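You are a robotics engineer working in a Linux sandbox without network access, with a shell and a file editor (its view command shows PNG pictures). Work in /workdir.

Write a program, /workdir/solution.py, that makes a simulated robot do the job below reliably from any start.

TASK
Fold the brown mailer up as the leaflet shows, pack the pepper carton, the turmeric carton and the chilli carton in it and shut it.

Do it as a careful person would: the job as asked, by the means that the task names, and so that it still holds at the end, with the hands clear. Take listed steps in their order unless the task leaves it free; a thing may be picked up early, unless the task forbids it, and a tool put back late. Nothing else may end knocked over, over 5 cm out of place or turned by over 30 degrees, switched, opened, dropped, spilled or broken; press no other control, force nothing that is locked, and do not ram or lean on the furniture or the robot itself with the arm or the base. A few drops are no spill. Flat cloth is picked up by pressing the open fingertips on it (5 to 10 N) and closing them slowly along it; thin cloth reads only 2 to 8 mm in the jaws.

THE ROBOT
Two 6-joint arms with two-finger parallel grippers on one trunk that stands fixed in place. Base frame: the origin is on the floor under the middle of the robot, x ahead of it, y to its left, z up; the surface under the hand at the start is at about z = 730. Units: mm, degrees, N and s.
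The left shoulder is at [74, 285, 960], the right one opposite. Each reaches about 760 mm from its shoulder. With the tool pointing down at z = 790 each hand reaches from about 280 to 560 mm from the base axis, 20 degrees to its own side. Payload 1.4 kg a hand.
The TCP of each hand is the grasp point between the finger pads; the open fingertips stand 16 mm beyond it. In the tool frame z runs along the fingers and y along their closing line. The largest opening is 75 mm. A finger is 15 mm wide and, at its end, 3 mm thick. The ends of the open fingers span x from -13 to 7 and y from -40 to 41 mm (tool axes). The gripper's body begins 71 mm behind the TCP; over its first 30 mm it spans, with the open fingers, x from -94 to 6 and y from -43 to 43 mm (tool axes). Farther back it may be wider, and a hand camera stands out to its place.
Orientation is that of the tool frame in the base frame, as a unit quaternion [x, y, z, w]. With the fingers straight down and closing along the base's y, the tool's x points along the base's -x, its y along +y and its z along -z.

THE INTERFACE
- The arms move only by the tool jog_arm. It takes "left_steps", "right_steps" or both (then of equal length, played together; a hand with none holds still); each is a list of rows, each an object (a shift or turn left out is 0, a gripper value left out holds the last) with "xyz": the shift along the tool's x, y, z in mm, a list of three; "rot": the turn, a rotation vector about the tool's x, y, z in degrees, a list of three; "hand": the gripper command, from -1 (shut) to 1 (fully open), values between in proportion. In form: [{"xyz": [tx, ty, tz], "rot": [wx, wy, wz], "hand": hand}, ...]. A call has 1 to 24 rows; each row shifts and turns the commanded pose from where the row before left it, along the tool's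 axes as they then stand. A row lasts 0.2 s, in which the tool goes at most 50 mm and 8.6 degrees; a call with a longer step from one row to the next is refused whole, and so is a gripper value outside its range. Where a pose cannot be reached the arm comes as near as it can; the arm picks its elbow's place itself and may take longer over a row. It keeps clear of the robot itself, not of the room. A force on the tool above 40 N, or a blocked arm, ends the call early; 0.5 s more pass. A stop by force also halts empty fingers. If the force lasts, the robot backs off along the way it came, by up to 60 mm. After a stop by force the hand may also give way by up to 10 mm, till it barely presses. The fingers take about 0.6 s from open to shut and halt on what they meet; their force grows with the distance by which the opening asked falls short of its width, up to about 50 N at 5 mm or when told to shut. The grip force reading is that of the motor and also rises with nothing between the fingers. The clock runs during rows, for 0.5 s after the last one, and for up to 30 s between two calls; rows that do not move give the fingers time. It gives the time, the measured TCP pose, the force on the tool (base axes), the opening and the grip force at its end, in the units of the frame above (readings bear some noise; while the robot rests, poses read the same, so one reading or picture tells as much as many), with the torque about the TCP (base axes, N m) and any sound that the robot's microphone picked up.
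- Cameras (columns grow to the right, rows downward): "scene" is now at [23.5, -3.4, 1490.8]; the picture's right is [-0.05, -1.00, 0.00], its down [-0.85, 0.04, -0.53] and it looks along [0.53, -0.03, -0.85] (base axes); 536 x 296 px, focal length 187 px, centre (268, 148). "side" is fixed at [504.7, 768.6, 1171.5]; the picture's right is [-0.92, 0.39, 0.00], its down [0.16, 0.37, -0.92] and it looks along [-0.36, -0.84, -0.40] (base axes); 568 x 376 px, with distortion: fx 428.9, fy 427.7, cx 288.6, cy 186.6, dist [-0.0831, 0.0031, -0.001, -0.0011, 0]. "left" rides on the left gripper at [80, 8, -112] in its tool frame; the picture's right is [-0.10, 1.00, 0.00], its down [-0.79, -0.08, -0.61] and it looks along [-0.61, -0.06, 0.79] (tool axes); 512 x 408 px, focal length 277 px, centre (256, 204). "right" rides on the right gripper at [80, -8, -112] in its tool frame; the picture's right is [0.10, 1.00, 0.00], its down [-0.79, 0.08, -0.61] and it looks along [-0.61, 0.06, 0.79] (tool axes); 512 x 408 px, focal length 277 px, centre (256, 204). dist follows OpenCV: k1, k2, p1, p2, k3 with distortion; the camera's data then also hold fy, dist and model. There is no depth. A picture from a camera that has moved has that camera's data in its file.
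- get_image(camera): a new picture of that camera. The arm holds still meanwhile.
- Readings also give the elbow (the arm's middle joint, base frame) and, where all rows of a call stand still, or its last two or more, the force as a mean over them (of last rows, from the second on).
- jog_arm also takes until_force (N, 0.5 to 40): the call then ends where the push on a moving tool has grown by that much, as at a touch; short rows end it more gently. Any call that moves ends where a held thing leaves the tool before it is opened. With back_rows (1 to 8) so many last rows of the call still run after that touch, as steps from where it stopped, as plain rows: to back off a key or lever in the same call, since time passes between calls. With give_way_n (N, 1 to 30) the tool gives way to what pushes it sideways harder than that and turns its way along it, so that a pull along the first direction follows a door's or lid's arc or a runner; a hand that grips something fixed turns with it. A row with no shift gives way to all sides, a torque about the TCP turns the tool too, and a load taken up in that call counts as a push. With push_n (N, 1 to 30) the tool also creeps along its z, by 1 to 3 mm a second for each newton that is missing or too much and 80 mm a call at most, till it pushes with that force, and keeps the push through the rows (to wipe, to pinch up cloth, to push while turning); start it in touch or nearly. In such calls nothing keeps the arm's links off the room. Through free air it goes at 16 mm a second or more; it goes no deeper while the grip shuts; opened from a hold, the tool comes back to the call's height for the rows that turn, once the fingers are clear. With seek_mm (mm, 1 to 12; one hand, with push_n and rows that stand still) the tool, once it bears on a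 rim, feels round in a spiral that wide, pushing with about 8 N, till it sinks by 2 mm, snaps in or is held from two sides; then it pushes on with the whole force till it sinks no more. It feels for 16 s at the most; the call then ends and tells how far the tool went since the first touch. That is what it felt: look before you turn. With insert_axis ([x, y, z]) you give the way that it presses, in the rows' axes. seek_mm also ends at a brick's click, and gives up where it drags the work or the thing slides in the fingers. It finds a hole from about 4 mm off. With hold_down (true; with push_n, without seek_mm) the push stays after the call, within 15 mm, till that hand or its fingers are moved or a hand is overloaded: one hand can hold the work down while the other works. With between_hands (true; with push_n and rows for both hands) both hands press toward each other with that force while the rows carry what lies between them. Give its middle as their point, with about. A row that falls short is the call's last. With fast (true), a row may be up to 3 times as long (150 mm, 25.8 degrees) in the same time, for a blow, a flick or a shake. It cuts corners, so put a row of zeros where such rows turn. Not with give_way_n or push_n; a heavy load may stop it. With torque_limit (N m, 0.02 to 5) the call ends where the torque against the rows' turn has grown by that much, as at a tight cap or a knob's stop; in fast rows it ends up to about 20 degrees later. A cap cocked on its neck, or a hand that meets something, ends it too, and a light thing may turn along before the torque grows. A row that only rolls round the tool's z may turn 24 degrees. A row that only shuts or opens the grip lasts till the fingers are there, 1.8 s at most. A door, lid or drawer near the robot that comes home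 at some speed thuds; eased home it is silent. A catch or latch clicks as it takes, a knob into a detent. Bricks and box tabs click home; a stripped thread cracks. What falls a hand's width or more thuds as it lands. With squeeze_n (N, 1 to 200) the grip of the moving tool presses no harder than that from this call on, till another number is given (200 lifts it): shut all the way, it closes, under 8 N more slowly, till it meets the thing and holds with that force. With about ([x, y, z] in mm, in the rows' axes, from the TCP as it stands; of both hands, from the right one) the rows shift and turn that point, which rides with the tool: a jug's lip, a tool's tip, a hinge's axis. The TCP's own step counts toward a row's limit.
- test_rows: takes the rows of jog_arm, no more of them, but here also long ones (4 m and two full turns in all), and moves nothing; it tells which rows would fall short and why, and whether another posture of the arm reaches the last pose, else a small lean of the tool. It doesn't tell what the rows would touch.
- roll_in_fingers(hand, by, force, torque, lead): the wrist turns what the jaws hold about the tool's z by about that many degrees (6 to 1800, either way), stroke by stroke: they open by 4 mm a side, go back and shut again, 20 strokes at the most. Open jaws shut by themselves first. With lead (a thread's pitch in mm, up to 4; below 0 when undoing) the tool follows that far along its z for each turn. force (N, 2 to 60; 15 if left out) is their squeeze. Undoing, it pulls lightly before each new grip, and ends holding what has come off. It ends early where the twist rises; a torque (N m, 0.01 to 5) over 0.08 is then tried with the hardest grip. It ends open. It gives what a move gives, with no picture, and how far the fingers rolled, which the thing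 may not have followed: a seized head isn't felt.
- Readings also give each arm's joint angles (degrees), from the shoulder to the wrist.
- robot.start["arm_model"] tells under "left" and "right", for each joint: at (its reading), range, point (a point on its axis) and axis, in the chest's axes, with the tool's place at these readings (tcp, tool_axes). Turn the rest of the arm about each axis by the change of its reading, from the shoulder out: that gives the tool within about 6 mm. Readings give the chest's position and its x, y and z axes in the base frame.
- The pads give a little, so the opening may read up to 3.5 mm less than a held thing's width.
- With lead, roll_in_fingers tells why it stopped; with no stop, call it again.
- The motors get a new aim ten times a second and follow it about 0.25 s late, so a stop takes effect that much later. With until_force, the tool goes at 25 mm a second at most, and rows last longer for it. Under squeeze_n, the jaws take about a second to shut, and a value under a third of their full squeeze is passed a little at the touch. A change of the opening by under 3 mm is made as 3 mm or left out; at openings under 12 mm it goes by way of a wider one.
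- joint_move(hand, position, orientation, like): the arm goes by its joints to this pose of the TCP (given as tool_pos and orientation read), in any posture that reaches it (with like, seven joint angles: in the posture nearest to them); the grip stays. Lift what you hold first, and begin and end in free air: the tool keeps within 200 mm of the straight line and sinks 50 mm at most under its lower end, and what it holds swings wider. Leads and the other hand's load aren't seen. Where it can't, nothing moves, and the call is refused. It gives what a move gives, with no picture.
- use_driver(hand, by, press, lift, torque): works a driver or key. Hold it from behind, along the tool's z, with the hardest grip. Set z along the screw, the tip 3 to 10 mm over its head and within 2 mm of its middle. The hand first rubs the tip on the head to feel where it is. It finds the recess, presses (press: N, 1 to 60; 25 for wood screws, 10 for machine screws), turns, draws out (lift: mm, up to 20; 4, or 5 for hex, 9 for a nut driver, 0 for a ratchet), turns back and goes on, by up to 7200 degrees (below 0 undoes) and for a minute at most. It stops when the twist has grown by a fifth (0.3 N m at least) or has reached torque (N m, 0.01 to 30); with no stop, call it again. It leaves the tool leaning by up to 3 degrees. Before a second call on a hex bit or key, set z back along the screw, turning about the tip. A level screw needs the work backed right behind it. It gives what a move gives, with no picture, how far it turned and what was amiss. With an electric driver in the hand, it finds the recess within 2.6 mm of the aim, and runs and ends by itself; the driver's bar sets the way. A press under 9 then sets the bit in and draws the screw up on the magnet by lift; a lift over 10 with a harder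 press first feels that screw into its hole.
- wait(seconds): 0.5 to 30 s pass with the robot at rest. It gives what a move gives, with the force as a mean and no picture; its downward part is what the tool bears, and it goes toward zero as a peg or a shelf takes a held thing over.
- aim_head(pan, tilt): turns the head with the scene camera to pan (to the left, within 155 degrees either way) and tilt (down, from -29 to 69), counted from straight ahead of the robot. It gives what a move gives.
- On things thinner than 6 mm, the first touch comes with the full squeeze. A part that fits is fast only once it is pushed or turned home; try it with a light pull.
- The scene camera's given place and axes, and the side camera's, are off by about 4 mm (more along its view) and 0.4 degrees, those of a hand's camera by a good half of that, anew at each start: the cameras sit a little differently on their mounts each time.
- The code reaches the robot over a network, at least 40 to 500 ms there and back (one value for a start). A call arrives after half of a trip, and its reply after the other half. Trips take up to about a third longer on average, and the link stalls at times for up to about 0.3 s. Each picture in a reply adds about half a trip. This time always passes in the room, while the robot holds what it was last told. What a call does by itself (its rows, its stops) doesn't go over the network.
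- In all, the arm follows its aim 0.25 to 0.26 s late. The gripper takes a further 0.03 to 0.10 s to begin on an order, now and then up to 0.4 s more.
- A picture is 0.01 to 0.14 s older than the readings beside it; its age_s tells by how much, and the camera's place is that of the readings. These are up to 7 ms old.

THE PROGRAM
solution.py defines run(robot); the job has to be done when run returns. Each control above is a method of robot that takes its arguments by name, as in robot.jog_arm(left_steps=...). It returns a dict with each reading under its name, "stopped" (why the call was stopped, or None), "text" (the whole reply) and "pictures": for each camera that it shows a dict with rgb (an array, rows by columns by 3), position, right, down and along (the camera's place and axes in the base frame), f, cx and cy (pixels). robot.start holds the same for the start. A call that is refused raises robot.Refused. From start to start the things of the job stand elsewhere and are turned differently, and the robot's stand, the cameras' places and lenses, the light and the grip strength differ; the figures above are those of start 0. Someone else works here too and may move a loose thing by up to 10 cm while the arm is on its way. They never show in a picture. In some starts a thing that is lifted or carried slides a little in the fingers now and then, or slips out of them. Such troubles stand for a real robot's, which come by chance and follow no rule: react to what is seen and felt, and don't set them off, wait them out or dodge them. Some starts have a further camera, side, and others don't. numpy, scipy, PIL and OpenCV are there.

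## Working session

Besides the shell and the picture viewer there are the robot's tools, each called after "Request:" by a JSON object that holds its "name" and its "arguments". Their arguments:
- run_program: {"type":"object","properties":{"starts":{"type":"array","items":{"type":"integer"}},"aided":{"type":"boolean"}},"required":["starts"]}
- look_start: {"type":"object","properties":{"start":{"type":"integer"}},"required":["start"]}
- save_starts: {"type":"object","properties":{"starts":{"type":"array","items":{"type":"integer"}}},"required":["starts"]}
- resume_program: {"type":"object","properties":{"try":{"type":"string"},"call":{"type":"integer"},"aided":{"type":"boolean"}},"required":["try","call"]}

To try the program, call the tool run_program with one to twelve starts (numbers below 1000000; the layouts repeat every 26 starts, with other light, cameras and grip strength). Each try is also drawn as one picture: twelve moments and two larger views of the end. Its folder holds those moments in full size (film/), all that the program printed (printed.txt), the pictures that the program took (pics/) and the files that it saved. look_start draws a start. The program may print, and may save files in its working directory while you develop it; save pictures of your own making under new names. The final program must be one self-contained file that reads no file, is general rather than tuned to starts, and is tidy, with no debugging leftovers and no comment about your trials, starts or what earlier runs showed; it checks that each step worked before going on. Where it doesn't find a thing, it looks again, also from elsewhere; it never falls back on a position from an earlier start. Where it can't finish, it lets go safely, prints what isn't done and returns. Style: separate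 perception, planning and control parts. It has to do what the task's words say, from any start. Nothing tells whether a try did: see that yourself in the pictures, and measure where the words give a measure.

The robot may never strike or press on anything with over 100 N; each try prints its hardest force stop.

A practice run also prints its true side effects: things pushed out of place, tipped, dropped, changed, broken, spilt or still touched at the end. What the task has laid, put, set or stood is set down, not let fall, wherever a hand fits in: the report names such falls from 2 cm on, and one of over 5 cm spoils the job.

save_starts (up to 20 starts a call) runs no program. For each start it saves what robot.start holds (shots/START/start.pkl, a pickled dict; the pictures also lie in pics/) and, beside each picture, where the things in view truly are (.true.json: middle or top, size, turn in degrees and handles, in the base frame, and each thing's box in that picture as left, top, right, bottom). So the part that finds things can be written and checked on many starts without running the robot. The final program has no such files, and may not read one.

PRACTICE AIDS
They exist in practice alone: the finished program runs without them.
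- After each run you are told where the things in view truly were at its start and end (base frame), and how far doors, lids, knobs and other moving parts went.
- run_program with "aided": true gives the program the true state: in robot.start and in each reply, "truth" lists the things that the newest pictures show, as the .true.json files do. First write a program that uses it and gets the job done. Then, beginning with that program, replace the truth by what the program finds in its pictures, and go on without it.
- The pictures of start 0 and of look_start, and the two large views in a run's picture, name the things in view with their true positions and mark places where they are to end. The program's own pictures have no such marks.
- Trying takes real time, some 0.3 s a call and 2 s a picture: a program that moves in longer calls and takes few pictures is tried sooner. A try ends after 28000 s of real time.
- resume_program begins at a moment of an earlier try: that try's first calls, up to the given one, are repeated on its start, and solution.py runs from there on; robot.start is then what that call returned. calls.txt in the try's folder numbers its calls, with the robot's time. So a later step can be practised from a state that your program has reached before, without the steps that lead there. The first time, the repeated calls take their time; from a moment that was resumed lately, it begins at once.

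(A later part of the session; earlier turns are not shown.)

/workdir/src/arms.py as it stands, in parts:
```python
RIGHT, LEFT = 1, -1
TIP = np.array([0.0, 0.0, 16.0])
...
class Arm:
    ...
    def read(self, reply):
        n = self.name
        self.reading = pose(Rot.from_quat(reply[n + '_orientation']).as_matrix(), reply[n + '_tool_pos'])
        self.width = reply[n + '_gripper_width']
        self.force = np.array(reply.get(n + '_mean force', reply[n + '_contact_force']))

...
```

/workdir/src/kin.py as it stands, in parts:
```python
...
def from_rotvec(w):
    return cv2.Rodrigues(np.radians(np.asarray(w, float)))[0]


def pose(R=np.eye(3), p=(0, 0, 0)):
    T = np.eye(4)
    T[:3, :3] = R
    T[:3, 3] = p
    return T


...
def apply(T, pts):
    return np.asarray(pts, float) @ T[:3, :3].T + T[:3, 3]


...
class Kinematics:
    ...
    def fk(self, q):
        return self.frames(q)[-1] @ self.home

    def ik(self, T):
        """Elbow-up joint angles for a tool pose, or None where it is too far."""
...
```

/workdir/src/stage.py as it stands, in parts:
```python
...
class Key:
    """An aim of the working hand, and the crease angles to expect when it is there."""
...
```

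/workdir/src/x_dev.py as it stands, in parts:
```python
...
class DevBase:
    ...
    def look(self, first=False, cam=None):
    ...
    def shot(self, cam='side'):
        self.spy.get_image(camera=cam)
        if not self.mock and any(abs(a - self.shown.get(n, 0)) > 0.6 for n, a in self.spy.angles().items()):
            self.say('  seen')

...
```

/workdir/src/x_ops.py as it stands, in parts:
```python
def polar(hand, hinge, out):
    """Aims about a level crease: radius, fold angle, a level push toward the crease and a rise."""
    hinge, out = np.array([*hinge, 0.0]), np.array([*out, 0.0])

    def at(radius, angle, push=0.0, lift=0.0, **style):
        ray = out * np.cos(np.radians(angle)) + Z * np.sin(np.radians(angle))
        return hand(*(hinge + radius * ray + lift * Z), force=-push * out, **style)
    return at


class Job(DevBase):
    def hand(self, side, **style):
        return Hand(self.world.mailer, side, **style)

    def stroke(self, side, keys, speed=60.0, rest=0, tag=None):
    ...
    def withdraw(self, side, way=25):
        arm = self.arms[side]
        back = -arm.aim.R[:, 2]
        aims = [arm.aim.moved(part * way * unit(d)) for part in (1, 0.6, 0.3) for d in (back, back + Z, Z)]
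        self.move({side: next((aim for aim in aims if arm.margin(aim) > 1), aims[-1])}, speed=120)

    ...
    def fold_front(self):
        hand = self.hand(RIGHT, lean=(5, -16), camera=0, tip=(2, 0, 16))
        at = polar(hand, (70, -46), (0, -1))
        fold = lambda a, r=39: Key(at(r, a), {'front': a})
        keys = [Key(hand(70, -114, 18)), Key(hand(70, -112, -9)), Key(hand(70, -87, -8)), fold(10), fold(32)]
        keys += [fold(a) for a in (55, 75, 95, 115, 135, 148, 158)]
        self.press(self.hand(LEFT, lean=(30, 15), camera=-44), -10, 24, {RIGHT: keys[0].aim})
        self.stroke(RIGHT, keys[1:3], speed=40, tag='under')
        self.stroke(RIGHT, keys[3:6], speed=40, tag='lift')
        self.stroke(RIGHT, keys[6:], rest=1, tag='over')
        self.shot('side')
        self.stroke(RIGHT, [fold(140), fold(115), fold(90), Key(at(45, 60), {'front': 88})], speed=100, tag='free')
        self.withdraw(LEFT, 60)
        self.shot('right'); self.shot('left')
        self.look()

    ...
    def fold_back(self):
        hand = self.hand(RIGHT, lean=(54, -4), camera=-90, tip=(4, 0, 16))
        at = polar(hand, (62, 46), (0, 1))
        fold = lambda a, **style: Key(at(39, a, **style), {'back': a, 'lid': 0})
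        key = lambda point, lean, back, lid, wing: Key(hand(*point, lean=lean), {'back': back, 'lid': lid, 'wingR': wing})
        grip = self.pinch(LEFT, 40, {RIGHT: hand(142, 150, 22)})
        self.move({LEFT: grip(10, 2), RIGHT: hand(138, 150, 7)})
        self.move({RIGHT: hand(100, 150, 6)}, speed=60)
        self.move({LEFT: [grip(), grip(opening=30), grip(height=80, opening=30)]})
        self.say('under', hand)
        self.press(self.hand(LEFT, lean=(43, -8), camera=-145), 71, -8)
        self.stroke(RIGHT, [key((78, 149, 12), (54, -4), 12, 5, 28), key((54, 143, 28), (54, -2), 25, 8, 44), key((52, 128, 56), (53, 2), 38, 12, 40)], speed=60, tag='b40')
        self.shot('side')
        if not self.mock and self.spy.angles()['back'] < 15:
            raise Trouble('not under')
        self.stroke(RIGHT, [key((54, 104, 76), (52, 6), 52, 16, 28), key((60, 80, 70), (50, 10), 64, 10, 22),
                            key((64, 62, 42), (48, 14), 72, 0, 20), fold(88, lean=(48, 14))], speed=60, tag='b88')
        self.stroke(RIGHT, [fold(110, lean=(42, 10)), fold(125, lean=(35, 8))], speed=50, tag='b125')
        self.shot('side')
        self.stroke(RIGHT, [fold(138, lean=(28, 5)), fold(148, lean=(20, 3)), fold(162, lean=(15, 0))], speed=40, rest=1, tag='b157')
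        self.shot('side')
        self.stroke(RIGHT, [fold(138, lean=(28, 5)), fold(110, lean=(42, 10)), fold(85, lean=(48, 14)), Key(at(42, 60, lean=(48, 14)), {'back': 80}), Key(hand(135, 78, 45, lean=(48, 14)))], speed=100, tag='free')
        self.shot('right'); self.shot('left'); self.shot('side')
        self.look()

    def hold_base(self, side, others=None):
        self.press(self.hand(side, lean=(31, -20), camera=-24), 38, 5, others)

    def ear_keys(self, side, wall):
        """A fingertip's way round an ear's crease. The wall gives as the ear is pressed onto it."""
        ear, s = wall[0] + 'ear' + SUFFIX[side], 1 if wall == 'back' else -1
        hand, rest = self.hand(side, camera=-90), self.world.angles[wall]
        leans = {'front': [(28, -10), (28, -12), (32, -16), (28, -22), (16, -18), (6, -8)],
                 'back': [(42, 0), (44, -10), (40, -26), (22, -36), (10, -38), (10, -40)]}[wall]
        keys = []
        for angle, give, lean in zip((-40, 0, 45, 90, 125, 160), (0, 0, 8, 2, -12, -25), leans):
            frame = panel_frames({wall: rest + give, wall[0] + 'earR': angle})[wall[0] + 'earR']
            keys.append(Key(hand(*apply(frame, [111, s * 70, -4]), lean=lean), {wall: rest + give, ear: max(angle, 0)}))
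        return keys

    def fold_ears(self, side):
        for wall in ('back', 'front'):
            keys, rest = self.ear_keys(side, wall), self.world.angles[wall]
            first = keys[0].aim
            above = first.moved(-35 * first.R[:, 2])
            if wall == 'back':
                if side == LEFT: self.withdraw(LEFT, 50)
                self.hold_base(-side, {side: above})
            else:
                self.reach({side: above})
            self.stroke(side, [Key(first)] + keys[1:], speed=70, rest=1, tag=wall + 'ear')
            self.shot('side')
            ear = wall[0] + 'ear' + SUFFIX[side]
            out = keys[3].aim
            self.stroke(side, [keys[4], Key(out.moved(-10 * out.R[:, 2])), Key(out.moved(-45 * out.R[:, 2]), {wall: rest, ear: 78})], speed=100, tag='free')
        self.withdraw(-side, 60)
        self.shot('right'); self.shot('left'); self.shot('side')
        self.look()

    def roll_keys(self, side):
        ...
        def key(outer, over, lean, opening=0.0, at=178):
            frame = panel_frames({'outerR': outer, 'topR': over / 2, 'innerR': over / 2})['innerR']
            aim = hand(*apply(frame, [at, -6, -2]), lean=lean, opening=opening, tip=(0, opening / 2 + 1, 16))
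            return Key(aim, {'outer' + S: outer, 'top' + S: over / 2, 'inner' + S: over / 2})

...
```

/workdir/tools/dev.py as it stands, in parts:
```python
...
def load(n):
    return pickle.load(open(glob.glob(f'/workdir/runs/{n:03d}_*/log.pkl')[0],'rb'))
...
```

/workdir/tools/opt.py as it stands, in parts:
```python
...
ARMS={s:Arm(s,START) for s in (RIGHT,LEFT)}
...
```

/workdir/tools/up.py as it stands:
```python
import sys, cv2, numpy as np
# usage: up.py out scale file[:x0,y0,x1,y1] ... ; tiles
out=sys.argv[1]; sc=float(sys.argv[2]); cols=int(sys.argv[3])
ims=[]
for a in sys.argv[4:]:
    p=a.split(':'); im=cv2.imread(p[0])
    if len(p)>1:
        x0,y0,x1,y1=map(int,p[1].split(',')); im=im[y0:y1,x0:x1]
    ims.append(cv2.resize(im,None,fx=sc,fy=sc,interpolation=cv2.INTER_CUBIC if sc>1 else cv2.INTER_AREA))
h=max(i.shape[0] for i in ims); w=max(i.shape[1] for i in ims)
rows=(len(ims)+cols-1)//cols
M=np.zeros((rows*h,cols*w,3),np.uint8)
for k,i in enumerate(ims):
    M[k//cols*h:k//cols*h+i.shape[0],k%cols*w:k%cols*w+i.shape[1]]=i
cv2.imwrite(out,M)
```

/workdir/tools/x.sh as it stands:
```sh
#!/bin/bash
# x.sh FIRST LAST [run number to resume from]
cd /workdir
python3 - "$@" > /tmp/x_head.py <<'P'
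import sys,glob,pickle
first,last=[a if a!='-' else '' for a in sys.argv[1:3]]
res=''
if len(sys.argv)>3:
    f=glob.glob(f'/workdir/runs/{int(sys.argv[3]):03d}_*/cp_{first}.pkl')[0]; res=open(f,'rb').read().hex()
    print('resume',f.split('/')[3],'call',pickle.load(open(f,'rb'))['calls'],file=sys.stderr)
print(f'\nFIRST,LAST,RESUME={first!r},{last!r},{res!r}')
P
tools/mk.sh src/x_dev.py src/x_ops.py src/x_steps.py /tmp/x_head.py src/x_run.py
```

View /workdir/v/a.png

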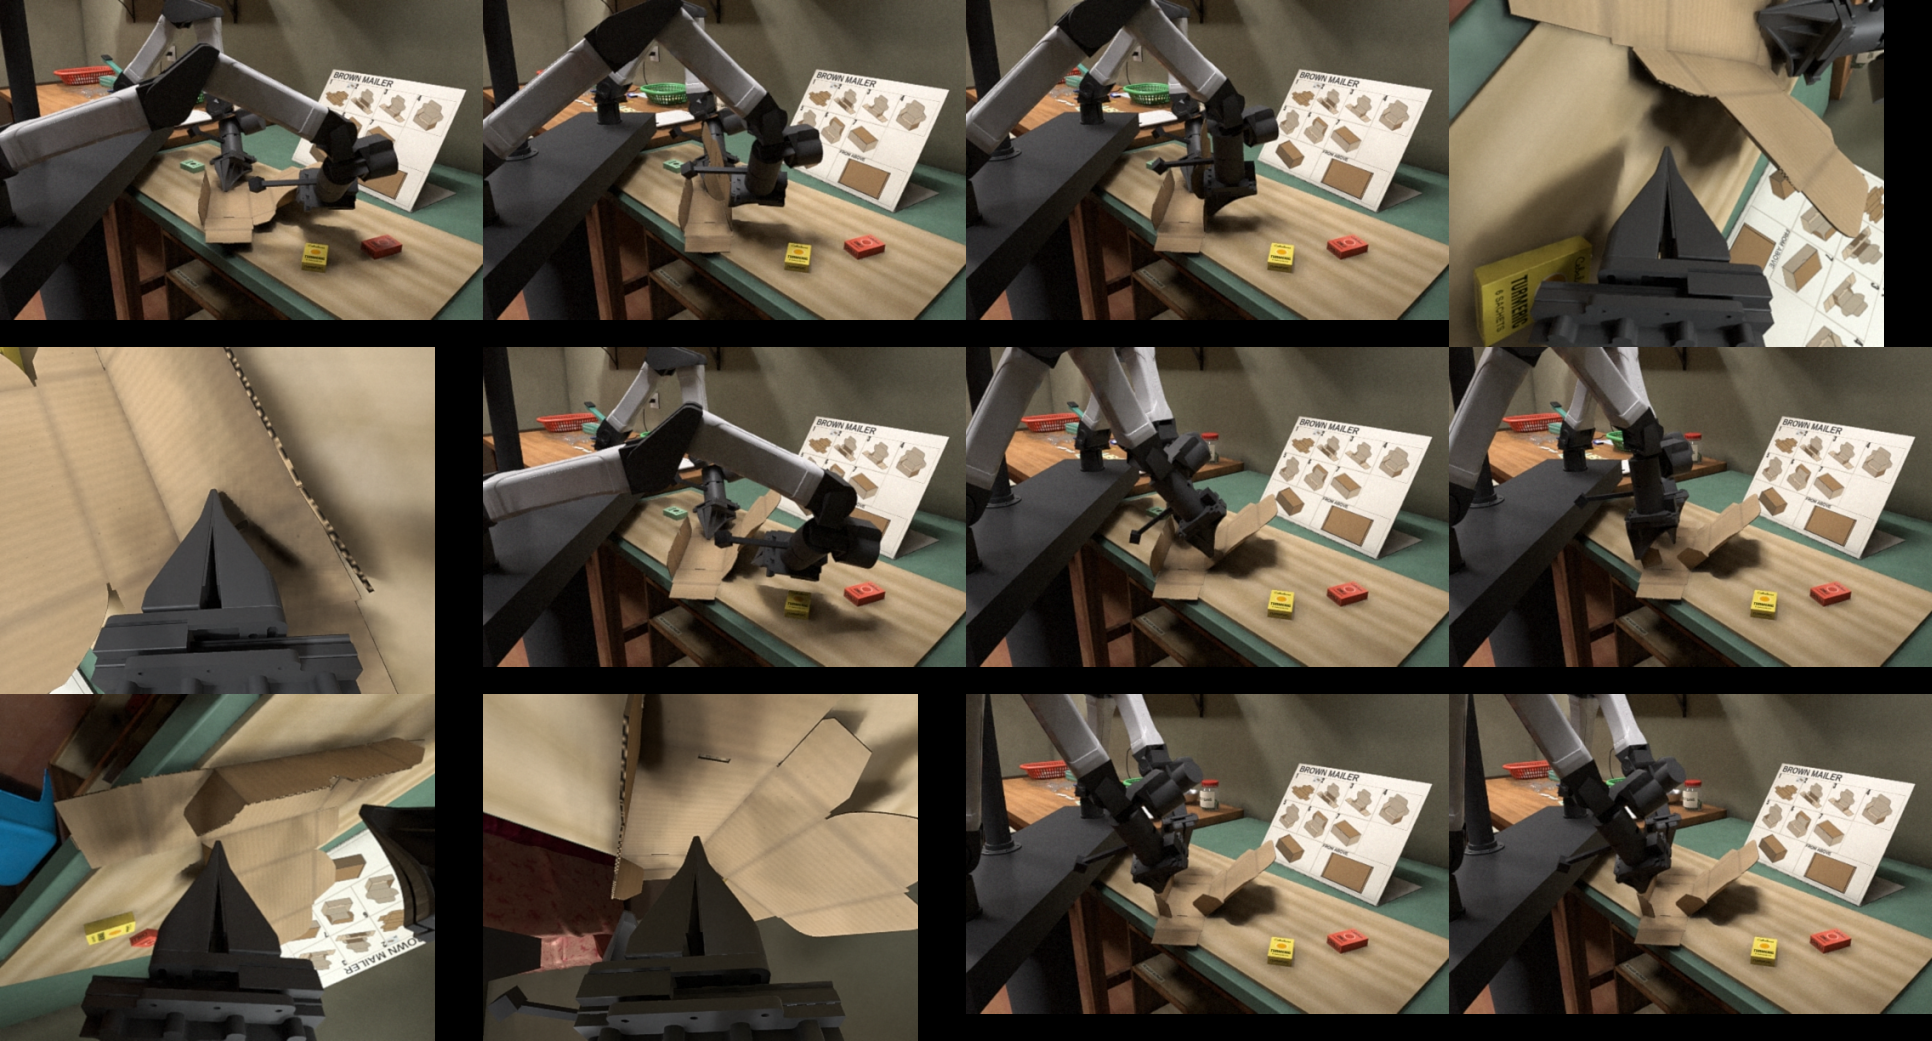

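```bash
cd /workdir; ls runs/023_start1/pics/*.png | tr '\n' ' '; python3 tools/up.py v/a.png 2.6 2 runs/023_start1/pics/028_side.png:170,90,400,310 runs/023_start1/pics/030_side.png:170,90,400,310 runs/023_start1/pics/038_side.png:170,90,400,310 runs/023_start1/pics/042_side.png:170,90,400,310 2>&1 | tail -1
```

```text
runs/023_start1/pics/020_left.png runs/023_start1/pics/034_side.png runs/023_start1/pics/038_side.png runs/023_start1/pics/040_side.png runs/023_start1/pics/043_right.png runs/023_start1/pics/044_left.png runs/023_start1/pics/045_side.png runs/023_start1/pics/051_side.png runs/023_start1/pics/056_side.png runs/023_start1/pics/059_right.png runs/023_start1/pics/060_left.png runs/023_start1/pics/062_side.png runs/023_start1/pics/063_side.png TypeError: 'NoneType' object is not subscriptable
```

```bash
cd /workdir; P=runs/023_start1/pics; python3 tools/up.py v/a.png 2.6 3 $P/038_side.png:170,70,400,300 $P/040_side.png:170,70,400,300 $P/056_side.png:170,70,400,300; python3 - <<'P'
import pickle
L=pickle.load(open('/workdir/runs/023_start1/log.pkl','rb'))['log']
for i in (13,25):
    r=L[i]['reply']; print(L[i]['call'],{k:v for k,v in r.items() if k not in('truth','pictures')})
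P
grep -n "" runs/023_start1/calls.txt | sed -n 26,44p | cut -c1-150
```

```text
jog_arm {'stopped': None, 'time': 63.5, 'left_tool_pos': [360.2, 90.9, 760.7], 'left_orientation': [-0.45, 0.808, -0.368, -0.094], 'left_contact_force': [-6.0, 2.8, 27.3], 'left_moment': [2.52, -0.47, 0.45], 'left_gripper_width': 0.0, 'left_grasp_force': 39.8, 'left_joint angles': [12.8, 39.7, 0.0, 134.7, -19.1, 51.5, 79.9], 'left_elbow': [243.9, 257.9, 1163.0], 'right_tool_pos': [417.6, -34.6, 768.9], 'right_orientation': [-0.011, 0.99, 0.132, 0.046], 'right_contact_force': [5.6, 1.9, -0.2], 'right_moment': [0.02, -0.06, -0.02], 'right_gripper_width': 0.0, 'right_grasp_force': 40.2, 'right_joint angles': [29.9, 47.8, 0.0, 87.6, 32.4, 79.4, 29.8], 'right_elbow': [247.0, -192.9, 1136.8], "right joints allow a turn about the tool's z of": [90.0, -150.0], 'chest position': [-0.3, -0.1, 960.0], 'chest axes': [[1.0, 0.0, 0.0004], [0.0, 1.0, 0.0001], [-0.0004, -0.0001, 1.0]], 'head pan, tilt': [5.2, 60.6]}
jog_arm {'stopped': None, 'time': 88.6, 'left_tool_pos': [356.1, 60.3, 761.6], 'left_orientation': [0.5, 0.801, -0.153, 0.293], 'left_contact_force': [-6.1, 7.3, 27.9], 'left_moment': [0.16, 0.11, 0.03], 'left_gripper_width': 0.0, 'left_grasp_force': 40.1, 'left_joint angles': [35.1, 27.4, 0.0, 135.3, -18.8, 75.1, -23.9], 'left_elbow': [175.9, 218.9, 1194.0], 'right_tool_pos': [308.0, -52.8, 785.5], 'right_orientation': [0.013, 0.996, -0.008, 0.09], 'right_contact_force': [-1.4, -12.1, 0.4], 'right_moment': [0.13, -0.05, 0.05], 'right_gripper_width': 0.0, 'right_grasp_force': 40.4, 'right_joint angles': [43.6, 30.7, 0.0, 111.4, 31.1, 97.8, 44.6], 'right_elbow': [172.2, -193.1, 1187.2], "right joints allow a turn about the tool's z of": [70.0, -20.0], 'chest position': [-0.5, -0.1, 959.9], 'chest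 axes': [[1.0, 0.0, 0.0005], [0.0, 1.0, 0.0001], [-0.0005, -0.0001, 1.0]], 'head pan, tilt': [5.2, 60.6]}
26:26 60.8 s jog_arm
27:27 61.1 s get_image
28:28 63.5 s jog_arm
29:29 63.8 s get_image
30:30 67.5 s jog_arm
31:31 67.8 s get_image
32:32 68.2 s get_image
33:33 68.7 s get_image
34:34 74.0 s jog_arm
35:35 75.7 s jog_arm
36:36 79.9 s jog_arm
37:37 80.2 s get_image
38:38 82.4 s jog_arm
39:39 84.6 s jog_arm
40:40 88.6 s jog_arm
41:41 89.0 s get_image
42:42 91.6 s jog_arm
43:43 93.2 s jog_arm
44:44 93.6 s get_image
```

View /workdir/v/a.png

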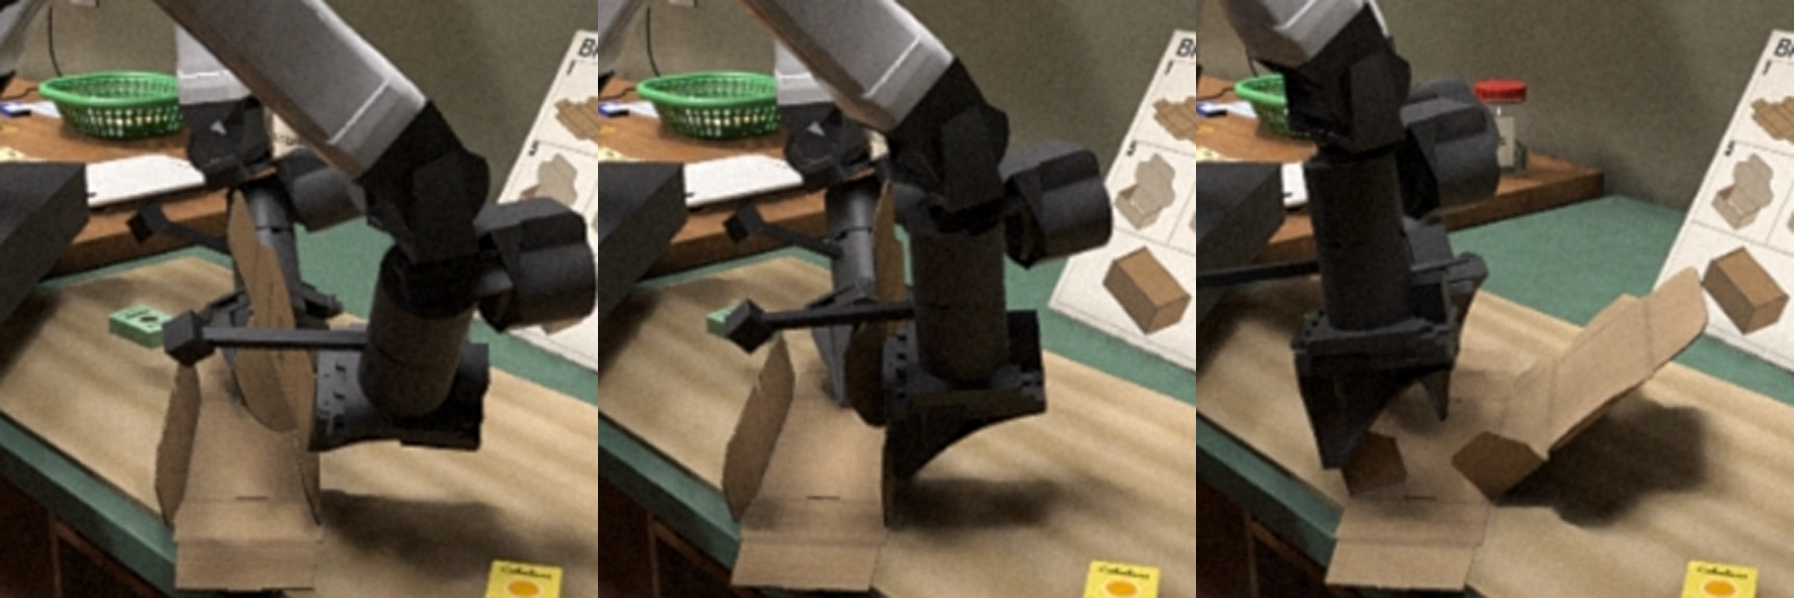

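```bash
cd /workdir; cat tools/stiff.py; cat > tools/fric.py <<'P'
# joint-level lag against the last direction of motion
exec(open('/workdir/tools/opt.py').read())
import glob,os
def series(run):
    D=pickle.load(open(run+'/log.pkl','rb')); st=D['start']; out={}
    cps=sorted(glob.glob(run+'/cp_*.pkl'),key=lambda f:pickle.load(open(f,'rb'))['calls'])
    for s,arm in ARMS.items():
        n=arm.name; rd=lambda r:pose(Rot.from_quat(r[n+'_orientation']).as_matrix(),r[n+'_tool_pos'])
        T=rd(st)
        if cps: T=pickle.load(open(cps[0],'rb'))['arms'][s][0]
        elif st['time']>0: continue
        seq=[]
        for e in D['log']:
            if e['call']=='joint_move': T=pose(Rot.from_quat(e['args']['orientation']).as_matrix(),e['args']['position']) if e['args']['hand']==n else T
            if e['call']!='jog_arm' or not e['args'].get(n+'_steps'): continue
            qs=[]
            for r in e['args'][n+'_steps']:
                T=T@pose(from_rotvec(r.get('rot',[0,0,0])),r.get('xyz',[0,0,0])); qs.append(arm.kin.ik(T))
            r=e['reply']
            if r['stopped']: T=rd(r); break
            if any(q is None for q in qs): break
            seq.append((np.array(qs),arm.kin.ik(rd(r)),np.array(r.get(n+'_mean force',r[n+'_contact_force'])),T.copy()))
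        out[s]=(arm.kin.ik(rd(st)),seq)
    return out
if __name__=='__main__':
  import matplotlib
P
python3 -c "import matplotlib" ; sed -i '/^if __name__/,$d' tools/fric.py
cat > /tmp/f1.py <<'P'
exec(open('/workdir/tools/fric.py').read())
np.set_printoptions(precision=2)
R={1:[],-1:[]}
for run in sorted(glob.glob('/workdir/runs/*_start1')):
    if not os.path.exists(run+'/log.pkl'): continue
    try: S=series(run)
    except Exception as e: print(run,e); continue
    for s,(q0,seq) in S.items():
        prev=q0
        for qs,q,F,T in seq:
            path=np.vstack([prev,qs]); prev=qs[-1]
            # travel since last reversal
            tr=np.zeros(6)
            for j in range(6):
                p=path[:,j]; d=p[-1]-p; k=len(p)-1
                sg=0
                for i in range(len(p)-2,-1,-1):
                    step=p[i+1]-p[i]
                    if abs(step)<1e-3: continue
                    if sg==0: sg=np.sign(step)
                    if np.sign(step)!=sg: break
                    tr[j]=p[-1]-p[i]
            R[s].append((run[-10:-7],tr,q-qs[-1],np.linalg.norm(F),T[2,3],qs[-1]))
for s in R:
    A=[r for r in R[s] if r[3]<11 and r[4]>775]
    print(s,len(A))
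    for j in range(6):
        o=''
        for sg in (1,-1):
            e=np.array([r[2][j] for r in A if r[1][j]*sg>3]); o+=f' dir{sg}: n={len(e)} med={np.median(e):.2f} iqr={np.percentile(e,[10,90])}'
        print(j,o)
P
python3 /tmp/f1.py
```

```text
from dev import *
for n in (6,7,8):
    L=load(n); st=L['start']
    kin={h:Kinematics(st['arm_model'][h],np.array(st['chest position'])) for h in ('left','right')}
    last={}
    for e in L['log']:
        if 'time' not in e: continue
        for h in kin:
            if h+'_mean force' not in e: continue
            k=kin[h]; T=pose(Rot.from_quat(e[h+'_orientation']).as_matrix(),e[h+'_tool_pos'])
            q=k.ik(T); fr=k.frames(q); C=e['cmd'][h]
            if h in last and np.allclose(last[h],C): continue
            last[h]=C
            F=np.array(e[h+'_mean force']); Mo=np.array(e[h+'_moment'])
            J=np.array([np.r_[np.cross(f[:3,:3]@a,(T[:3,3]-apply(f,p))/1000),f[:3,:3]@a] for f,p,a in zip(fr,k.points,k.axes)]).T
            tau=J.T@np.r_[F,Mo]
            if np.linalg.norm(F)>5: print(n,h[0],F.round(1),'tau',tau.round(2),'dq',(q-k.ik(C)).round(2),'dp',(T[:3,3]-C[:3,3]).round(1))
/workdir/runs/004_start1 'call'
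/workdir/runs/006_start1 'call'
/workdir/runs/007_start1 'call'
/workdir/runs/008_start1 'call'
/workdir/runs/009_start1 'call'
1 94
0  dir1: n=19 med=-0.18 iqr=[-0.53 -0.06] dir-1: n=7 med=-0.05 iqr=[-0.16  0.1 ]
1  dir1: n=22 med=-0.24 iqr=[-0.86  0.01] dir-1: n=37 med=0.04 iqr=[-0.2   0.33]
2  dir1: n=41 med=-0.01 iqr=[-0.34  0.49] dir-1: n=28 med=0.19 iqr=[-0.3   1.31]
3  dir1: n=33 med=-0.26 iqr=[-1.68  0.25] dir-1: n=29 med=0.07 iqr=[-1.03  0.51]
4  dir1: n=10 med=-0.42 iqr=[-0.59 -0.1 ] dir-1: n=7 med=0.24 iqr=[0.05 0.43]
5  dir1: n=10 med=-0.23 iqr=[-0.38 -0.01] dir-1: n=17 med=0.26 iqr=[0.03 0.49]
-1 53
0  dir1: n=15 med=0.08 iqr=[-0.08  0.12] dir-1: n=12 med=0.12 iqr=[0.07 0.26]
1  dir1: n=29 med=-0.15 iqr=[-0.34 -0.07] dir-1: n=20 med=0.12 iqr=[-0.2   0.27]
2  dir1: n=32 med=-0.10 iqr=[-0.43  0.13] dir-1: n=10 med=0.15 iqr=[-0.14  0.38]
3  dir1: n=17 med=-0.09 iqr=[-0.42  0.54] dir-1: n=32 med=0.20 iqr=[-0.24  0.62]
4  dir1: n=17 med=-0.30 iqr=[-0.45 -0.07] dir-1: n=16 med=0.48 iqr=[0.31 0.77]
5  dir1: n=8 med=-0.05 iqr=[-0.25  0.18] dir-1: n=8 med=0.21 iqr=[0.11 0.56]Traceback (most recent call last):
  File "<string>", line 1, in <module>
    import matplotlib
ModuleNotFoundError: No module named 'matplotlib'
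```

```bash
cd /workdir; cat > /tmp/f2.py <<'P'
exec(open('/workdir/tools/fric.py').read())
np.set_printoptions(precision=2,formatter={'float':lambda x:f'{x:6.2f}'})
S=series('/workdir/runs/'+sys.argv[1]+'_start1')
q0,seq=S[1]; k=ARMS[1].kin; prev=q0
for qs,q,F,T in seq:
    path=np.vstack([prev,qs]); prev=qs[-1]
    d=path[-1]-path[max(0,len(path)-5)]
    dp=apply(k.fk(q),TIP)-apply(T,TIP)
    print('move',d,'err',q-qs[-1],'dp',dp.round(1),'F',F)
P
python3 /tmp/f2.py 023
```

```text
move [ -3.82  15.93 -12.32  -2.38  -8.00   9.65] err [ -0.17  -0.48   0.66  -0.34   0.36  -0.29] dp [  0.50  -2.20   0.30] F [ -3.90  -0.20   1.10]
move [  0.45   1.75   0.00  -2.36   0.05   0.75] err [ -0.13  -0.58   1.04  -0.44   0.28  -0.35] dp [ -0.70  -1.90  -0.10] F [ -7.30   0.30   2.40]
move [  4.17  -1.21   3.08  -7.45   0.66   6.93] err [ -0.10  -0.35   1.23  -0.66  -0.19  -0.30] dp [ -2.30  -1.00  -1.60] F [  5.70  -0.50  -2.50]
move [  1.50  -2.39  -3.33  10.60   0.00  -0.96] err [ -0.59   0.08   0.19  -1.31   2.56  -0.70] dp [  8.80  -8.50  -8.00] F [  9.60  -3.20  -3.10]
move [  0.94  -1.57   8.64  -4.20   0.66  -0.43] err [ -0.30   0.16  -0.33  -0.91  -0.19  -0.18] dp [  5.30  -0.40  -0.40] F [  6.20   0.20  -1.20]
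move [  4.46 -11.95  16.96 -12.02  14.04   7.24] err [ -0.26  -0.44   0.76  -3.14  -0.12   0.13] dp [  9.40   2.00   0.00] F [  6.60   0.80   0.50]
move [  4.08  -1.68   2.61  -2.02  10.14   3.69] err [ -0.39  -0.01   0.10  -3.77   0.75  -0.32] dp [ 16.80   3.50  -0.60] F [  5.60   1.90  -0.20]
move [ -8.48   3.85  -9.34  15.35   1.61 -12.91] err [  0.20  -0.49   1.15  -1.18  -0.49   0.56] dp [ -0.20   2.90   0.10] F [ -6.00  -0.30   1.50]
move [  0.00   0.00   0.00   0.00   0.00   0.00] err [ -0.10  -0.09   0.43   0.06  -0.16  -0.28] dp [ -2.40  -1.00  -0.60] F [  2.50  -0.80  -1.70]
move [  4.06   6.83  -8.71   3.59   8.51   1.29] err [ -0.04  -0.41   0.72   0.21   0.09  -0.22] dp [ -3.10  -3.70  -1.00] F [ -3.30  -2.30   1.90]
move [ -6.87 -15.49  16.76  -7.22 -14.20  -2.27] err [ -0.10  -0.01   0.43  -0.68   0.28   0.24] dp [  0.50  -1.30  -0.40] F [  1.20   1.50  -1.70]
move [ -3.76   2.87   1.87   9.38 -15.72  -0.54] err [ -0.01  -0.01   0.20  -0.16   0.32   0.46] dp [ -0.10  -0.90  -0.70] F [ -0.10   0.30   1.60]
move [  3.71   8.70 -16.34  21.71   1.54   3.18] err [ -0.31  -0.42   0.88   4.64   4.94  -2.29] dp [ -6.30 -32.50  -2.90] F [ -1.40 -12.10   0.40]
move [ -7.12 -11.61  11.14  -5.64  -8.06  -4.35] err [  0.01  -0.02  -0.02   0.26   0.25   0.24] dp [ -0.30  -0.80  -0.40] F [  2.10   1.70  -2.00]
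```

```bash
cd /workdir; python3 - <<'P'
s=open('src/x_ops.py').read()
s=s.replace('''    """Aims about a level crease: radius, fold angle, a level push toward the crease and a rise."""''','''    """Aims about a level crease: radius, fold angle and the push that the crease needs."""''')
s=s.replace('''    def at(radius, angle, push=0.0, lift=0.0, **style):
        ray = out * np.cos(np.radians(angle)) + Z * np.sin(np.radians(angle))
        return hand(*(hinge + radius * ray + lift * Z), force=-push * out, **style)''','''    def at(radius, angle, push=0.0, **style):
        c, s = np.cos(np.radians(angle)), np.sin(np.radians(angle))
        return hand(*(hinge + radius * (c * out + s * Z)), force=push * (c * Z - s * out), **style)''')
i=s.index("        self.stroke(RIGHT, [key((54, 104, 76)"); j=s.index("    def hold_base")
s=s[:i]+'''        fold = lambda r, a, push, lean, back, lid: Key(at(r, a, push, lean=lean), {'back': back, 'lid': lid})
        self.stroke(RIGHT, [key((52, 104, 76), (52, 6), 52, 16, 28), fold(78, 66, 2, (50, 10), 62, 12), fold(76, 85, 2.2, (46, 12), 80, 14),
                            fold(75, 105, 2.5, (40, 10), 100, 16), fold(72, 125, 3, (30, 6), 120, 18)], speed=60, tag='b120')
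        self.shot('side')
        self.stroke(RIGHT, [fold(60, 143, 4, (20, 3), 140, 12), fold(48, 156, 6, (14, 0), 152, 0), fold(46, 164, 10, (12, 0), 158, -5)], speed=40, rest=1, tag='b157')
        self.shot('side')
        self.stroke(RIGHT, [fold(48, 140, 0, (24, 5), 135, 0), fold(46, 110, 0, (42, 10), 108, 0), fold(44, 85, 0, (48, 14), 85, 0), fold(44, 60, 0, (48, 14), 80, 0),
                            Key(hand(135, 78, 45, lean=(48, 14)))], speed=100, tag='free')
        self.shot('side')
        self.look()

'''+s[j:]
s=s.replace("at = polar(hand, (62, 46), (0, 1))\n        fold = lambda a, **style: Key(at(39, a, **style), {'back': a, 'lid': 0})\n","at = polar(hand, (52, 46), (0, 1))\n")
s=s.replace("(28, -12), (32, -16), (28, -22), (16, -18), (6, -8)]","(28, -12), (34, -15), (34, -18), (18, -16), (8, -8)]")
s=s.replace("keys.append(Key(hand(*apply(frame, [111, s * 70, -4]), lean=lean),","radius = 37 if wall == 'front' and 0 < angle < 150 else 29\n            keys.append(Key(hand(*apply(frame, [83 + radius, s * 70, -4]), force=frame[:3, 2] * max(angle, 0) / 70, lean=lean),")
s=s.replace('''            self.shot('side')
            ear = wall''','''            ear = wall''').replace('''        self.withdraw(-side, 60)
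        self.shot('right'); self.shot('left'); self.shot('side')''','''        self.withdraw(-side, 60)
        self.shot('side')''')
s=s.replace("aim = hand(*apply(frame, [at, -6, -2]), lean=lean,","aim = hand(*apply(frame, [at, -6, -2]), force=frame[:3, 2] * min(over, 80) / 35, lean=lean,")
s=s.replace("lean=(31, -20), camera=-24), 38, 5, others)","lean=(31, -17), camera=-24), 38, 8, others)")
open('src/x_ops.py','w').write(s)
P
tools/x.sh back sideR 17; python3 tools/mock.py | cut -c1-150 | grep -vE "^ *[0-9]+ +[0-9]+s [a-z]+ear.[0-9] +[rl]\[[a-zA-Z]+:f[01]:-?[0-9]\] *$"
```

```text
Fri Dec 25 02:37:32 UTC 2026
== back
  2    8s pinched         l[front:f2:0] 
  8   22s hold              !!lfloor=-7
  9   23s b40.0           r[wingR:f3:-5]   !!lfloor=-7
 10   23s b40.1           r[lid:f2:-2 tuck:f3:6 wingR:f4:-5]   !!lfloor=-7
 11   24s b40.2           r[lid:f2:-1 tuck:f4:5 wingR:f2:-4]   !!lfloor=-7
 13   26s b120.0          r[lid:f2:0 tuck:f4:4 wingR:f3:-1]   !!lfloor=-7
 14   26s b120.1          r[lid:f2:-3 wingR:f4:-4]   !!lfloor=-7
 15   27s b120.2          r[lid:f1:-2 wingR:f2:-1]   !!lfloor=-7
 16   27s b120.3          r[lid:f0:-0 wingR:f2:3]   !!lfloor=-7
 17   28s b120.4          r[lid:f0:1] l[wingL:body:-2]   !!lfloor=-7
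 19   30s b157.0          r[back:f0:2 lid:f0:1] l[bearL:f4:5 wingL:f4:-2]   !!lfloor=-7
 20   30s b157.1          r[back:f0:-1 lid:f0:-1] l[bearL:f4:3 wingL:f4:-3]   !!lfloor=-7
 21   31s b157.2          r[back:f1:-2 lid:f1:-1 wingR:f2:7] l[bearL:f3:4 wingL:f3:-4]   !!lfloor=-7
 23   32s free.0          r[back:f0:-1 lid:f0:-1] l[wingL:f5:-0]   !!lfloor=-7
 24   33s free.1          r[back:f0:-1 lid:f0:-0 wingR:f2:5]   !!lfloor=-7
 25   33s free.2          r[back:f0:-1 lid:f0:-1 bearR:f2:5 wingR:f2:2]   !!lfloor=-7
 26   34s free.3            !!lfloor=-7
 27   35s free.4            !!lfloor=-7
== earsR
 30   42s hold            l[front:body:7]   !!lfloor=11
 31   43s backear.0       l[front:body:7] 
 32   44s backear.1       r[bearR:f1:-2] l[front:body:7] 
 33   44s backear.2       r[bearR:f1:-1] l[front:body:7 lid:body:5] 
 34   45s backear.3       r[bearR:f0:-1 wingR:f4:-3] l[front:body:7] 
 35   45s backear.4       r[bearR:f0:-1] l[front:body:7] 
 36   46s backear.5       r[bearR:f0:2] l[front:body:7] 
 37   47s free.0          r[bearR:f0:-1] l[front:body:7] 
 38   47s free.1          l[front:body:7] 
 39   48s free.2          l[front:body:7] 
 41   51s frontear.0      r[fearR:f1:2] l[front:body:7] 
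 42   52s frontear.1      r[fearR:f1:-1] l[front:body:7] 
 43   52s frontear.2      r[fearR:f0:-1] l[front:f5:1 fearL:f5:2] 
 44   53s frontear.3      r[fearR:f0:2 wingR:f4:5] l[front:body:7 fearL:f5:7] 
 46   54s frontear.5      r[front:f0:6 fearR:f0:-2] 
 47   56s free.0          r[fearR:f0:-1] 
 49   57s free.2          l[front:body:7] 
== earsL
 54   66s hold            r[front:body:5 fearR:f5:-0] 
 55   67s backear.0       r[front:body:5 fearR:f5:-0] 
 56   68s backear.1       r[front:body:5 fearR:f5:-0] l[bearL:f1:-2] 
 57   68s backear.2       r[front:body:5 lid:body:5 tuck:j5:5 fearR:f5:-0] l[bearL:f1:-1 wingL:f4:7] 
 58   69s backear.3       r[front:body:5 fearR:f5:-0] l[bearL:f0:-1] 
 59   69s backear.4       r[front:body:5 fearR:f5:-0] l[bearL:f0:-0] 
 60   70s backear.5       r[front:body:5 fearR:f5:-0] l[bearL:f0:2] 
 61   71s free.0          r[front:body:5 fearR:f5:-0] l[bearL:f0:-0] 
 62   72s free.1          r[front:body:5 fearR:f5:-0] 
 63   72s free.2          r[front:body:5 fearR:f5:-0]   !!lm=6j3
 65   76s frontear.0      r[front:body:5 fearR:f5:-0] l[fearL:f1:2]   !!lm=7j3
 66   76s frontear.1      r[front:body:5 fearR:f5:-0] l[fearL:f1:-1] 
 67   77s frontear.2      r[front:f5:2 fearR:f5:-1] l[fearL:f0:-1] 
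 68   77s frontear.3      r[front:body:5 fearR:f4:-0] l[fearL:f0:2] 
 69   78s frontear.4      r[fearR:f5:0] l[fearL:f0:-1] 
 70   78s frontear.5      r[fearR:f5:3] l[front:f0:6 fearL:f0:-1] 
 71   80s free.0          r[fearR:f5:0] l[fearL:f0:-1] 
 72   80s free.1          r[fearR:f5:0] 
 73   81s free.2          r[front:body:5 fearR:f5:-0] 
== sideR
 77   88s hold            l[front:body:7 fearL:f4:-1] 
 78   89s under.0         l[front:body:7 fearL:f4:-1] 
 79   90s under.1         l[front:body:7 fearL:f4:-1] 
 80   92s s45.0           r[innerR:f0:-2] l[front:body:7 fearL:f4:-1] 
 81   92s s45.1           r[innerR:f1:-2] l[front:body:7 fearL:f4:-1] 
 82   93s s45.2           r[innerR:f0:1] l[front:body:7 fearL:f4:-1] 
 84   95s s85.0           r[innerR:f0:4] l[front:body:7 fearL:f4:-1] 
 85   96s s85.1           r[innerR:f0:2] l[front:body:7 fearL:f4:-1] 
 87   97s s110.0          r[innerR:f0:-1] l[front:body:7 fearL:f4:-1] 
 89   99s shut.0          r[fearR:f0:0 outerR:f0:5 innerR:f0:-1] l[front:body:7 fearL:f4:-1] 
 90  100s shut.1          r[fearR:f2:1 outerR:f1:-3 topR:f2:-3 innerR:f2:-2] l[front:body:7 fearL:f4:-1] 
 93  101s open.0          r[fearR:f0:6] l[front:body:7 fearL:f4:-1] 
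time 102resume 017_start1 call 14
```

```bash
cd /workdir; sed -i "s/lean=(31, -17), camera=-24), 38, 8, others)/lean=(26, -12), camera=-20), 34, 4, others)/" src/x_ops.py; tools/x.sh back sideR 17; python3 tools/mock.py | cut -c1-150 | grep -E "hold|arms|ear.2"
```

```text
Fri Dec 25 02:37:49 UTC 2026
  8   22s hold              !!lfloor=-7
 34   46s backear.2       r[bearR:f1:-1] l[lid:body:4 tuck:j5:-3] 
 36   47s backear.4       r[bearR:f0:-1]   !!arms=21body
 37   47s backear.5       r[bearR:f0:2]   !!arms=16body
 38   49s free.0          r[bearR:f0:-1]   !!arms=18body
 44   54s frontear.2      r[fearR:f0:-1] 
 47   56s frontear.5      r[front:f0:6 fearR:f0:-2]   !!arms=14body
 58   70s backear.2       r[lid:body:4 tuck:j5:-6] l[bearL:f1:-1 wingL:f4:7] 
 60   71s backear.4       l[bearL:f0:-0]   !!arms=20body
 61   72s backear.5       l[bearL:f0:2]   !!arms=14body
 62   73s free.0          l[bearL:f0:-0]   !!arms=18body
 68   78s frontear.2      l[fearL:f0:-1] 
 71   80s frontear.5      l[front:f0:6 fearL:f0:-1]   !!arms=16bodyresume 017_start1 call 14
```

Request:
{"name": "resume_program", "arguments": {"try": "017_start1", "call": 14, "aided": true}}

```text
start 1: the program ran to its end; ended at 137 s after 54 calls; force stops 0; side effects: parcel is still touched; picture: runs/024_start1/film.png
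truly, at the start (base frame, mm): brown mailer middle [401.0, 5.0, 741.0], turned -45.0 degrees; pepper carton middle [256.0, 248.0, 748.0], turned -132.0 degrees; brown mailer inside top [404.0, 8.0, 742.0], turned -45.0 degrees; turmeric carton middle [552.0, -187.0, 748.0], turned -11.0 degrees; chilli carton middle [677.0, -146.0, 748.0], turned -64.0 degrees; brown mailer front wall middle [350.0, -46.0, 741.0], turned to 0.0 degrees (shut 90.0, open 0.0); brown mailer right front ear middle [424.0, -117.0, 741.0], turned to -0.0 degrees (shut 90.0, open 0.0); brown mailer left inner wall middle [282.0, 124.0, 741.0], turned to -0.0 degrees (shut 90.0, open 0.0); brown mailer left wall top middle [302.0, 104.0, 741.0], turned to -0.0 degrees (shut 90.0, open 0.0); brown mailer left outer wall middle [322.0, 84.0, 741.0], turned to 0.0 degrees (shut 90.0, open 0.0); brown mailer left back ear middle [378.0, 128.0, 741.0], turned to 0.0 degrees (shut 90.0, open 0.0); brown mailer left front ear middle [278.0, 28.0, 741.0], turned to -0.0 degrees (shut 90.0, open 0.0); brown mailer left lid wing middle [434.0, 175.0, 741.0], turned to 0.0 degrees (shut 90.0, open 0.0); brown mailer right outer wall middle [480.0, -74.0, 741.0], turned to 0.0 degrees (shut 90.0, open 0.0); brown mailer right wall top middle [500.0, -94.0, 741.0], turned to -0.0 degrees (shut 90.0, open 0.0); brown mailer back wall middle [452.0, 56.0, 741.0], turned to -0.0 degrees (shut 90.0, open 0.0)
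truly, at the end (base frame, mm): brown mailer middle [313.0, 17.0, 741.0], turned -133.0 degrees; pepper carton middle [256.0, 248.0, 748.0], turned -132.0 degrees; brown mailer inside top [316.0, 14.0, 742.0], turned -133.0 degrees; turmeric carton middle [552.0, -187.0, 748.0], turned -11.0 degrees; chilli carton middle [677.0, -146.0, 748.0], turned -64.0 degrees; brown mailer front wall middle [270.0, 57.0, 763.0], turned to 60.2 degrees (shut 90.0, open 0.0); brown mailer back wall middle [357.0, -24.0, 763.0], turned to 57.6 degrees (shut 90.0, open 0.0); brown mailer left front ear middle [340.0, 133.0, 761.0], turned to -4.3 degrees (shut 90.0, open 0.0); brown mailer left outer wall middle [390.0, 99.0, 741.0], turned to 0.1 degrees (shut 90.0, open 0.0); brown mailer right back ear middle [287.0, -73.0, 772.0], turned to 90.0 degrees (shut 90.0, open 0.0); brown mailer right front ear middle [201.0, -19.0, 762.0], turned to 2.2 degrees (shut 90.0, open 0.0); brown mailer left back ear middle [428.0, 50.0, 760.0], turned to -7.7 degrees (shut 90.0, open 0.0); brown mailer right outer wall middle [236.0, -64.0, 741.0], turned to -0.8 degrees (shut 90.0, open 0.0); brown mailer left wall top middle [409.0, 119.0, 741.0], turned to -0.7 degrees (shut 90.0, open 0.0); brown mailer lid middle [389.0, -54.0, 818.0], turned to -10.1 degrees (shut 90.0, open 0.0); sample parcel work board middle [449.0, 53.0, 735.0], turned -45.0 degrees
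truly, parts that move: brown mailer front wall turns from 90 (shut) to 0 (open) degrees: 0 at the start, 0 to 92.4 on the way, 60.2 at the end; brown mailer right front ear turns from 90 (shut) to 0 (open) degrees: -0 at the start, -6.5 to 2.2 on the way, 2.2 at the end; brown mailer left inner wall turns from 90 (shut) to 0 (open) degrees: -0 at the start, -0 to 1 on the way, 0.7 at the end; brown mailer left wall top turns from 90 (shut) to 0 (open) degrees: -0 at the start, -1.1 to 1.5 on the way, -0.7 at the end; brown mailer left outer wall turns from 90 (shut) to 0 (open) degrees: 0 at the start, -0.4 to 7.2 on the way, 0.1 at the end; brown mailer left back ear turns from 90 (shut) to 0 (open) degrees: 0 at the start, -45.7 to 4.3 on the way, -7.7 at the end; brown mailer left front ear turns from 90 (shut) to 0 (open) degrees: -0 at the start, -7.5 to -0 on the way, -4.3 at the end; brown mailer left lid wing turns from 90 (shut) to 0 (open) degrees: 0 at the start, -62.2 to 0 on the way, -31.9 at the end
== checkpoint back 14
#2 39s pinched M381,15,-87 front=90 fearR=-6 fearL=-6 |l [ 38.8 -46.6  37.6] F[ 1. -2.  1.]
#5 44s under M380,22,-85 tilt3 front=77 innerL=1 topL=1 outerL=1 bearL=4 fearL=-8 back=1 wingR=2 |r [100.7 147.9   5.2] F[ 1.  5. -2.]
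#8 53s hold M380,24,-84 tilt1 topL=-0 outerL=0 bearL=1 back=3 wingR=9 |l [ 76.8 -11.   -3.8] F[ 6. -8. 33.]
#9 55s b40 M382,24,-84 tilt4 front=81 outerL=4 bearL=3 back=22 lid=6 wingR=47 |r [ 58.7 132.3  50.1] F[ 2. -7.  0.]
#10 55s   seen M382,24,-84 tilt5 front=81
#11 59s b120 M381,24,-84 front=77 topL=-1 outerL=-0 bearL=-16 wingL=-40 back=124 lid=-0 wingR=23 |r [50.8  8.7 57.6] F[-0.  7.  1.]
#13 63s b157 M381,23,-85 bearL=-46 wingL=-62 back=149 bearR=-26 lid=-28 |r [50.5 -1.9 21.9] F[ 6.  4. 28.]
#14 63s   seen M381,23,-85 bearR=-27
#15 67s free M381,23,-85 bearL=-22 back=78 bearR=-10 |r [134.7  77.1  47.1] F[-0. -5.  1.]
== checkpoint earsR 30
#19 76s hold M381,23,-85 wingL=-32 lid=-10 |l [39.2 -1.8 -1.1] F[ 5. -2. 26.]
#20 80s backear M382,23,-85 bearL=-15 back=71 bearR=172 lid=-11 wingR=130 |r [61.2 46.7 26.7] F[ 3. -4.  1.]
#21 82s free M382,23,-85 bearL=-14 bearR=90 wingR=68 |r [104.2  -3.4  60.1] F[-1.  2. -2.]
#23 89s frontear M389,25,-81 front=92 fearR=1 outerL=1 bearL=-16 outerR=1 back=74 |r [ 58.  -56.8  26.5] F[ 2. -2.  2.]
#24 92s free M390,25,-79 front=78 fearR=2 outerR=0 topR=1 |r [112.3 -28.2  64.8] F[-1.  2. -2.]
#26 93s   seen M388,26,-79 front=77
== checkpoint earsL 40
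#29 101s hold M388,26,-79  |r [39.2 -2.3 -1.8] F[ 2. -3. 20.]
#30 106s backear M391,25,-81 outerL=0 bearL=-5 back=50 |l [56.  52.2 27.4] F[ 2. -2.  2.]
#31 108s free M391,25,-81  |l [103.7  -1.5  62.7] F[-1.  2. -3.]
#33 112s frontear M391,25,-81  |l [108.3 -75.4  27.3] F[ 1. -1.  1.]
#34 113s free M391,25,-81  |l [108.6 -73.1  27.3] F[-0. -3.  2.]
#36 114s   seen M389,24,-81 back=51
== checkpoint sideR 50
#38 118s hold M389,24,-81  |l [106.5 -83.8  26.8] F[-0. -1.  1.]
#39 121s under M389,24,-81  |r [50.7 -7.   5.2] F[ 0. -0.  0.]
#40 124s s45 M354,18,-100 front=72 bearL=-9 fearL=-6 back=52 |r [  8.2 -95.4  34.1] F[-2.  2. -2.]
#42 127s s85 M308,21,-131 front=64 bearL=-8 fearL=-4 back=57 lid=-10 |r [ -47.4 -110.5    4. ] F[ 4. -0. 11.]
#44 128s s110 M308,21,-133 front=59 |r [-55.6 -97.1   1.7] F[ 8. -5. 19.]
#46 131s shut M313,17,-133 front=60 outerR=-1 back=58 |r [-42.3 -81.7   5.8] F[ 0. -1.  9.]
#49 133s open M313,17,-133  |r [-39.7 -77.1   8.8] F[ 2. -2. 13.]
== checkpoint end 67
```

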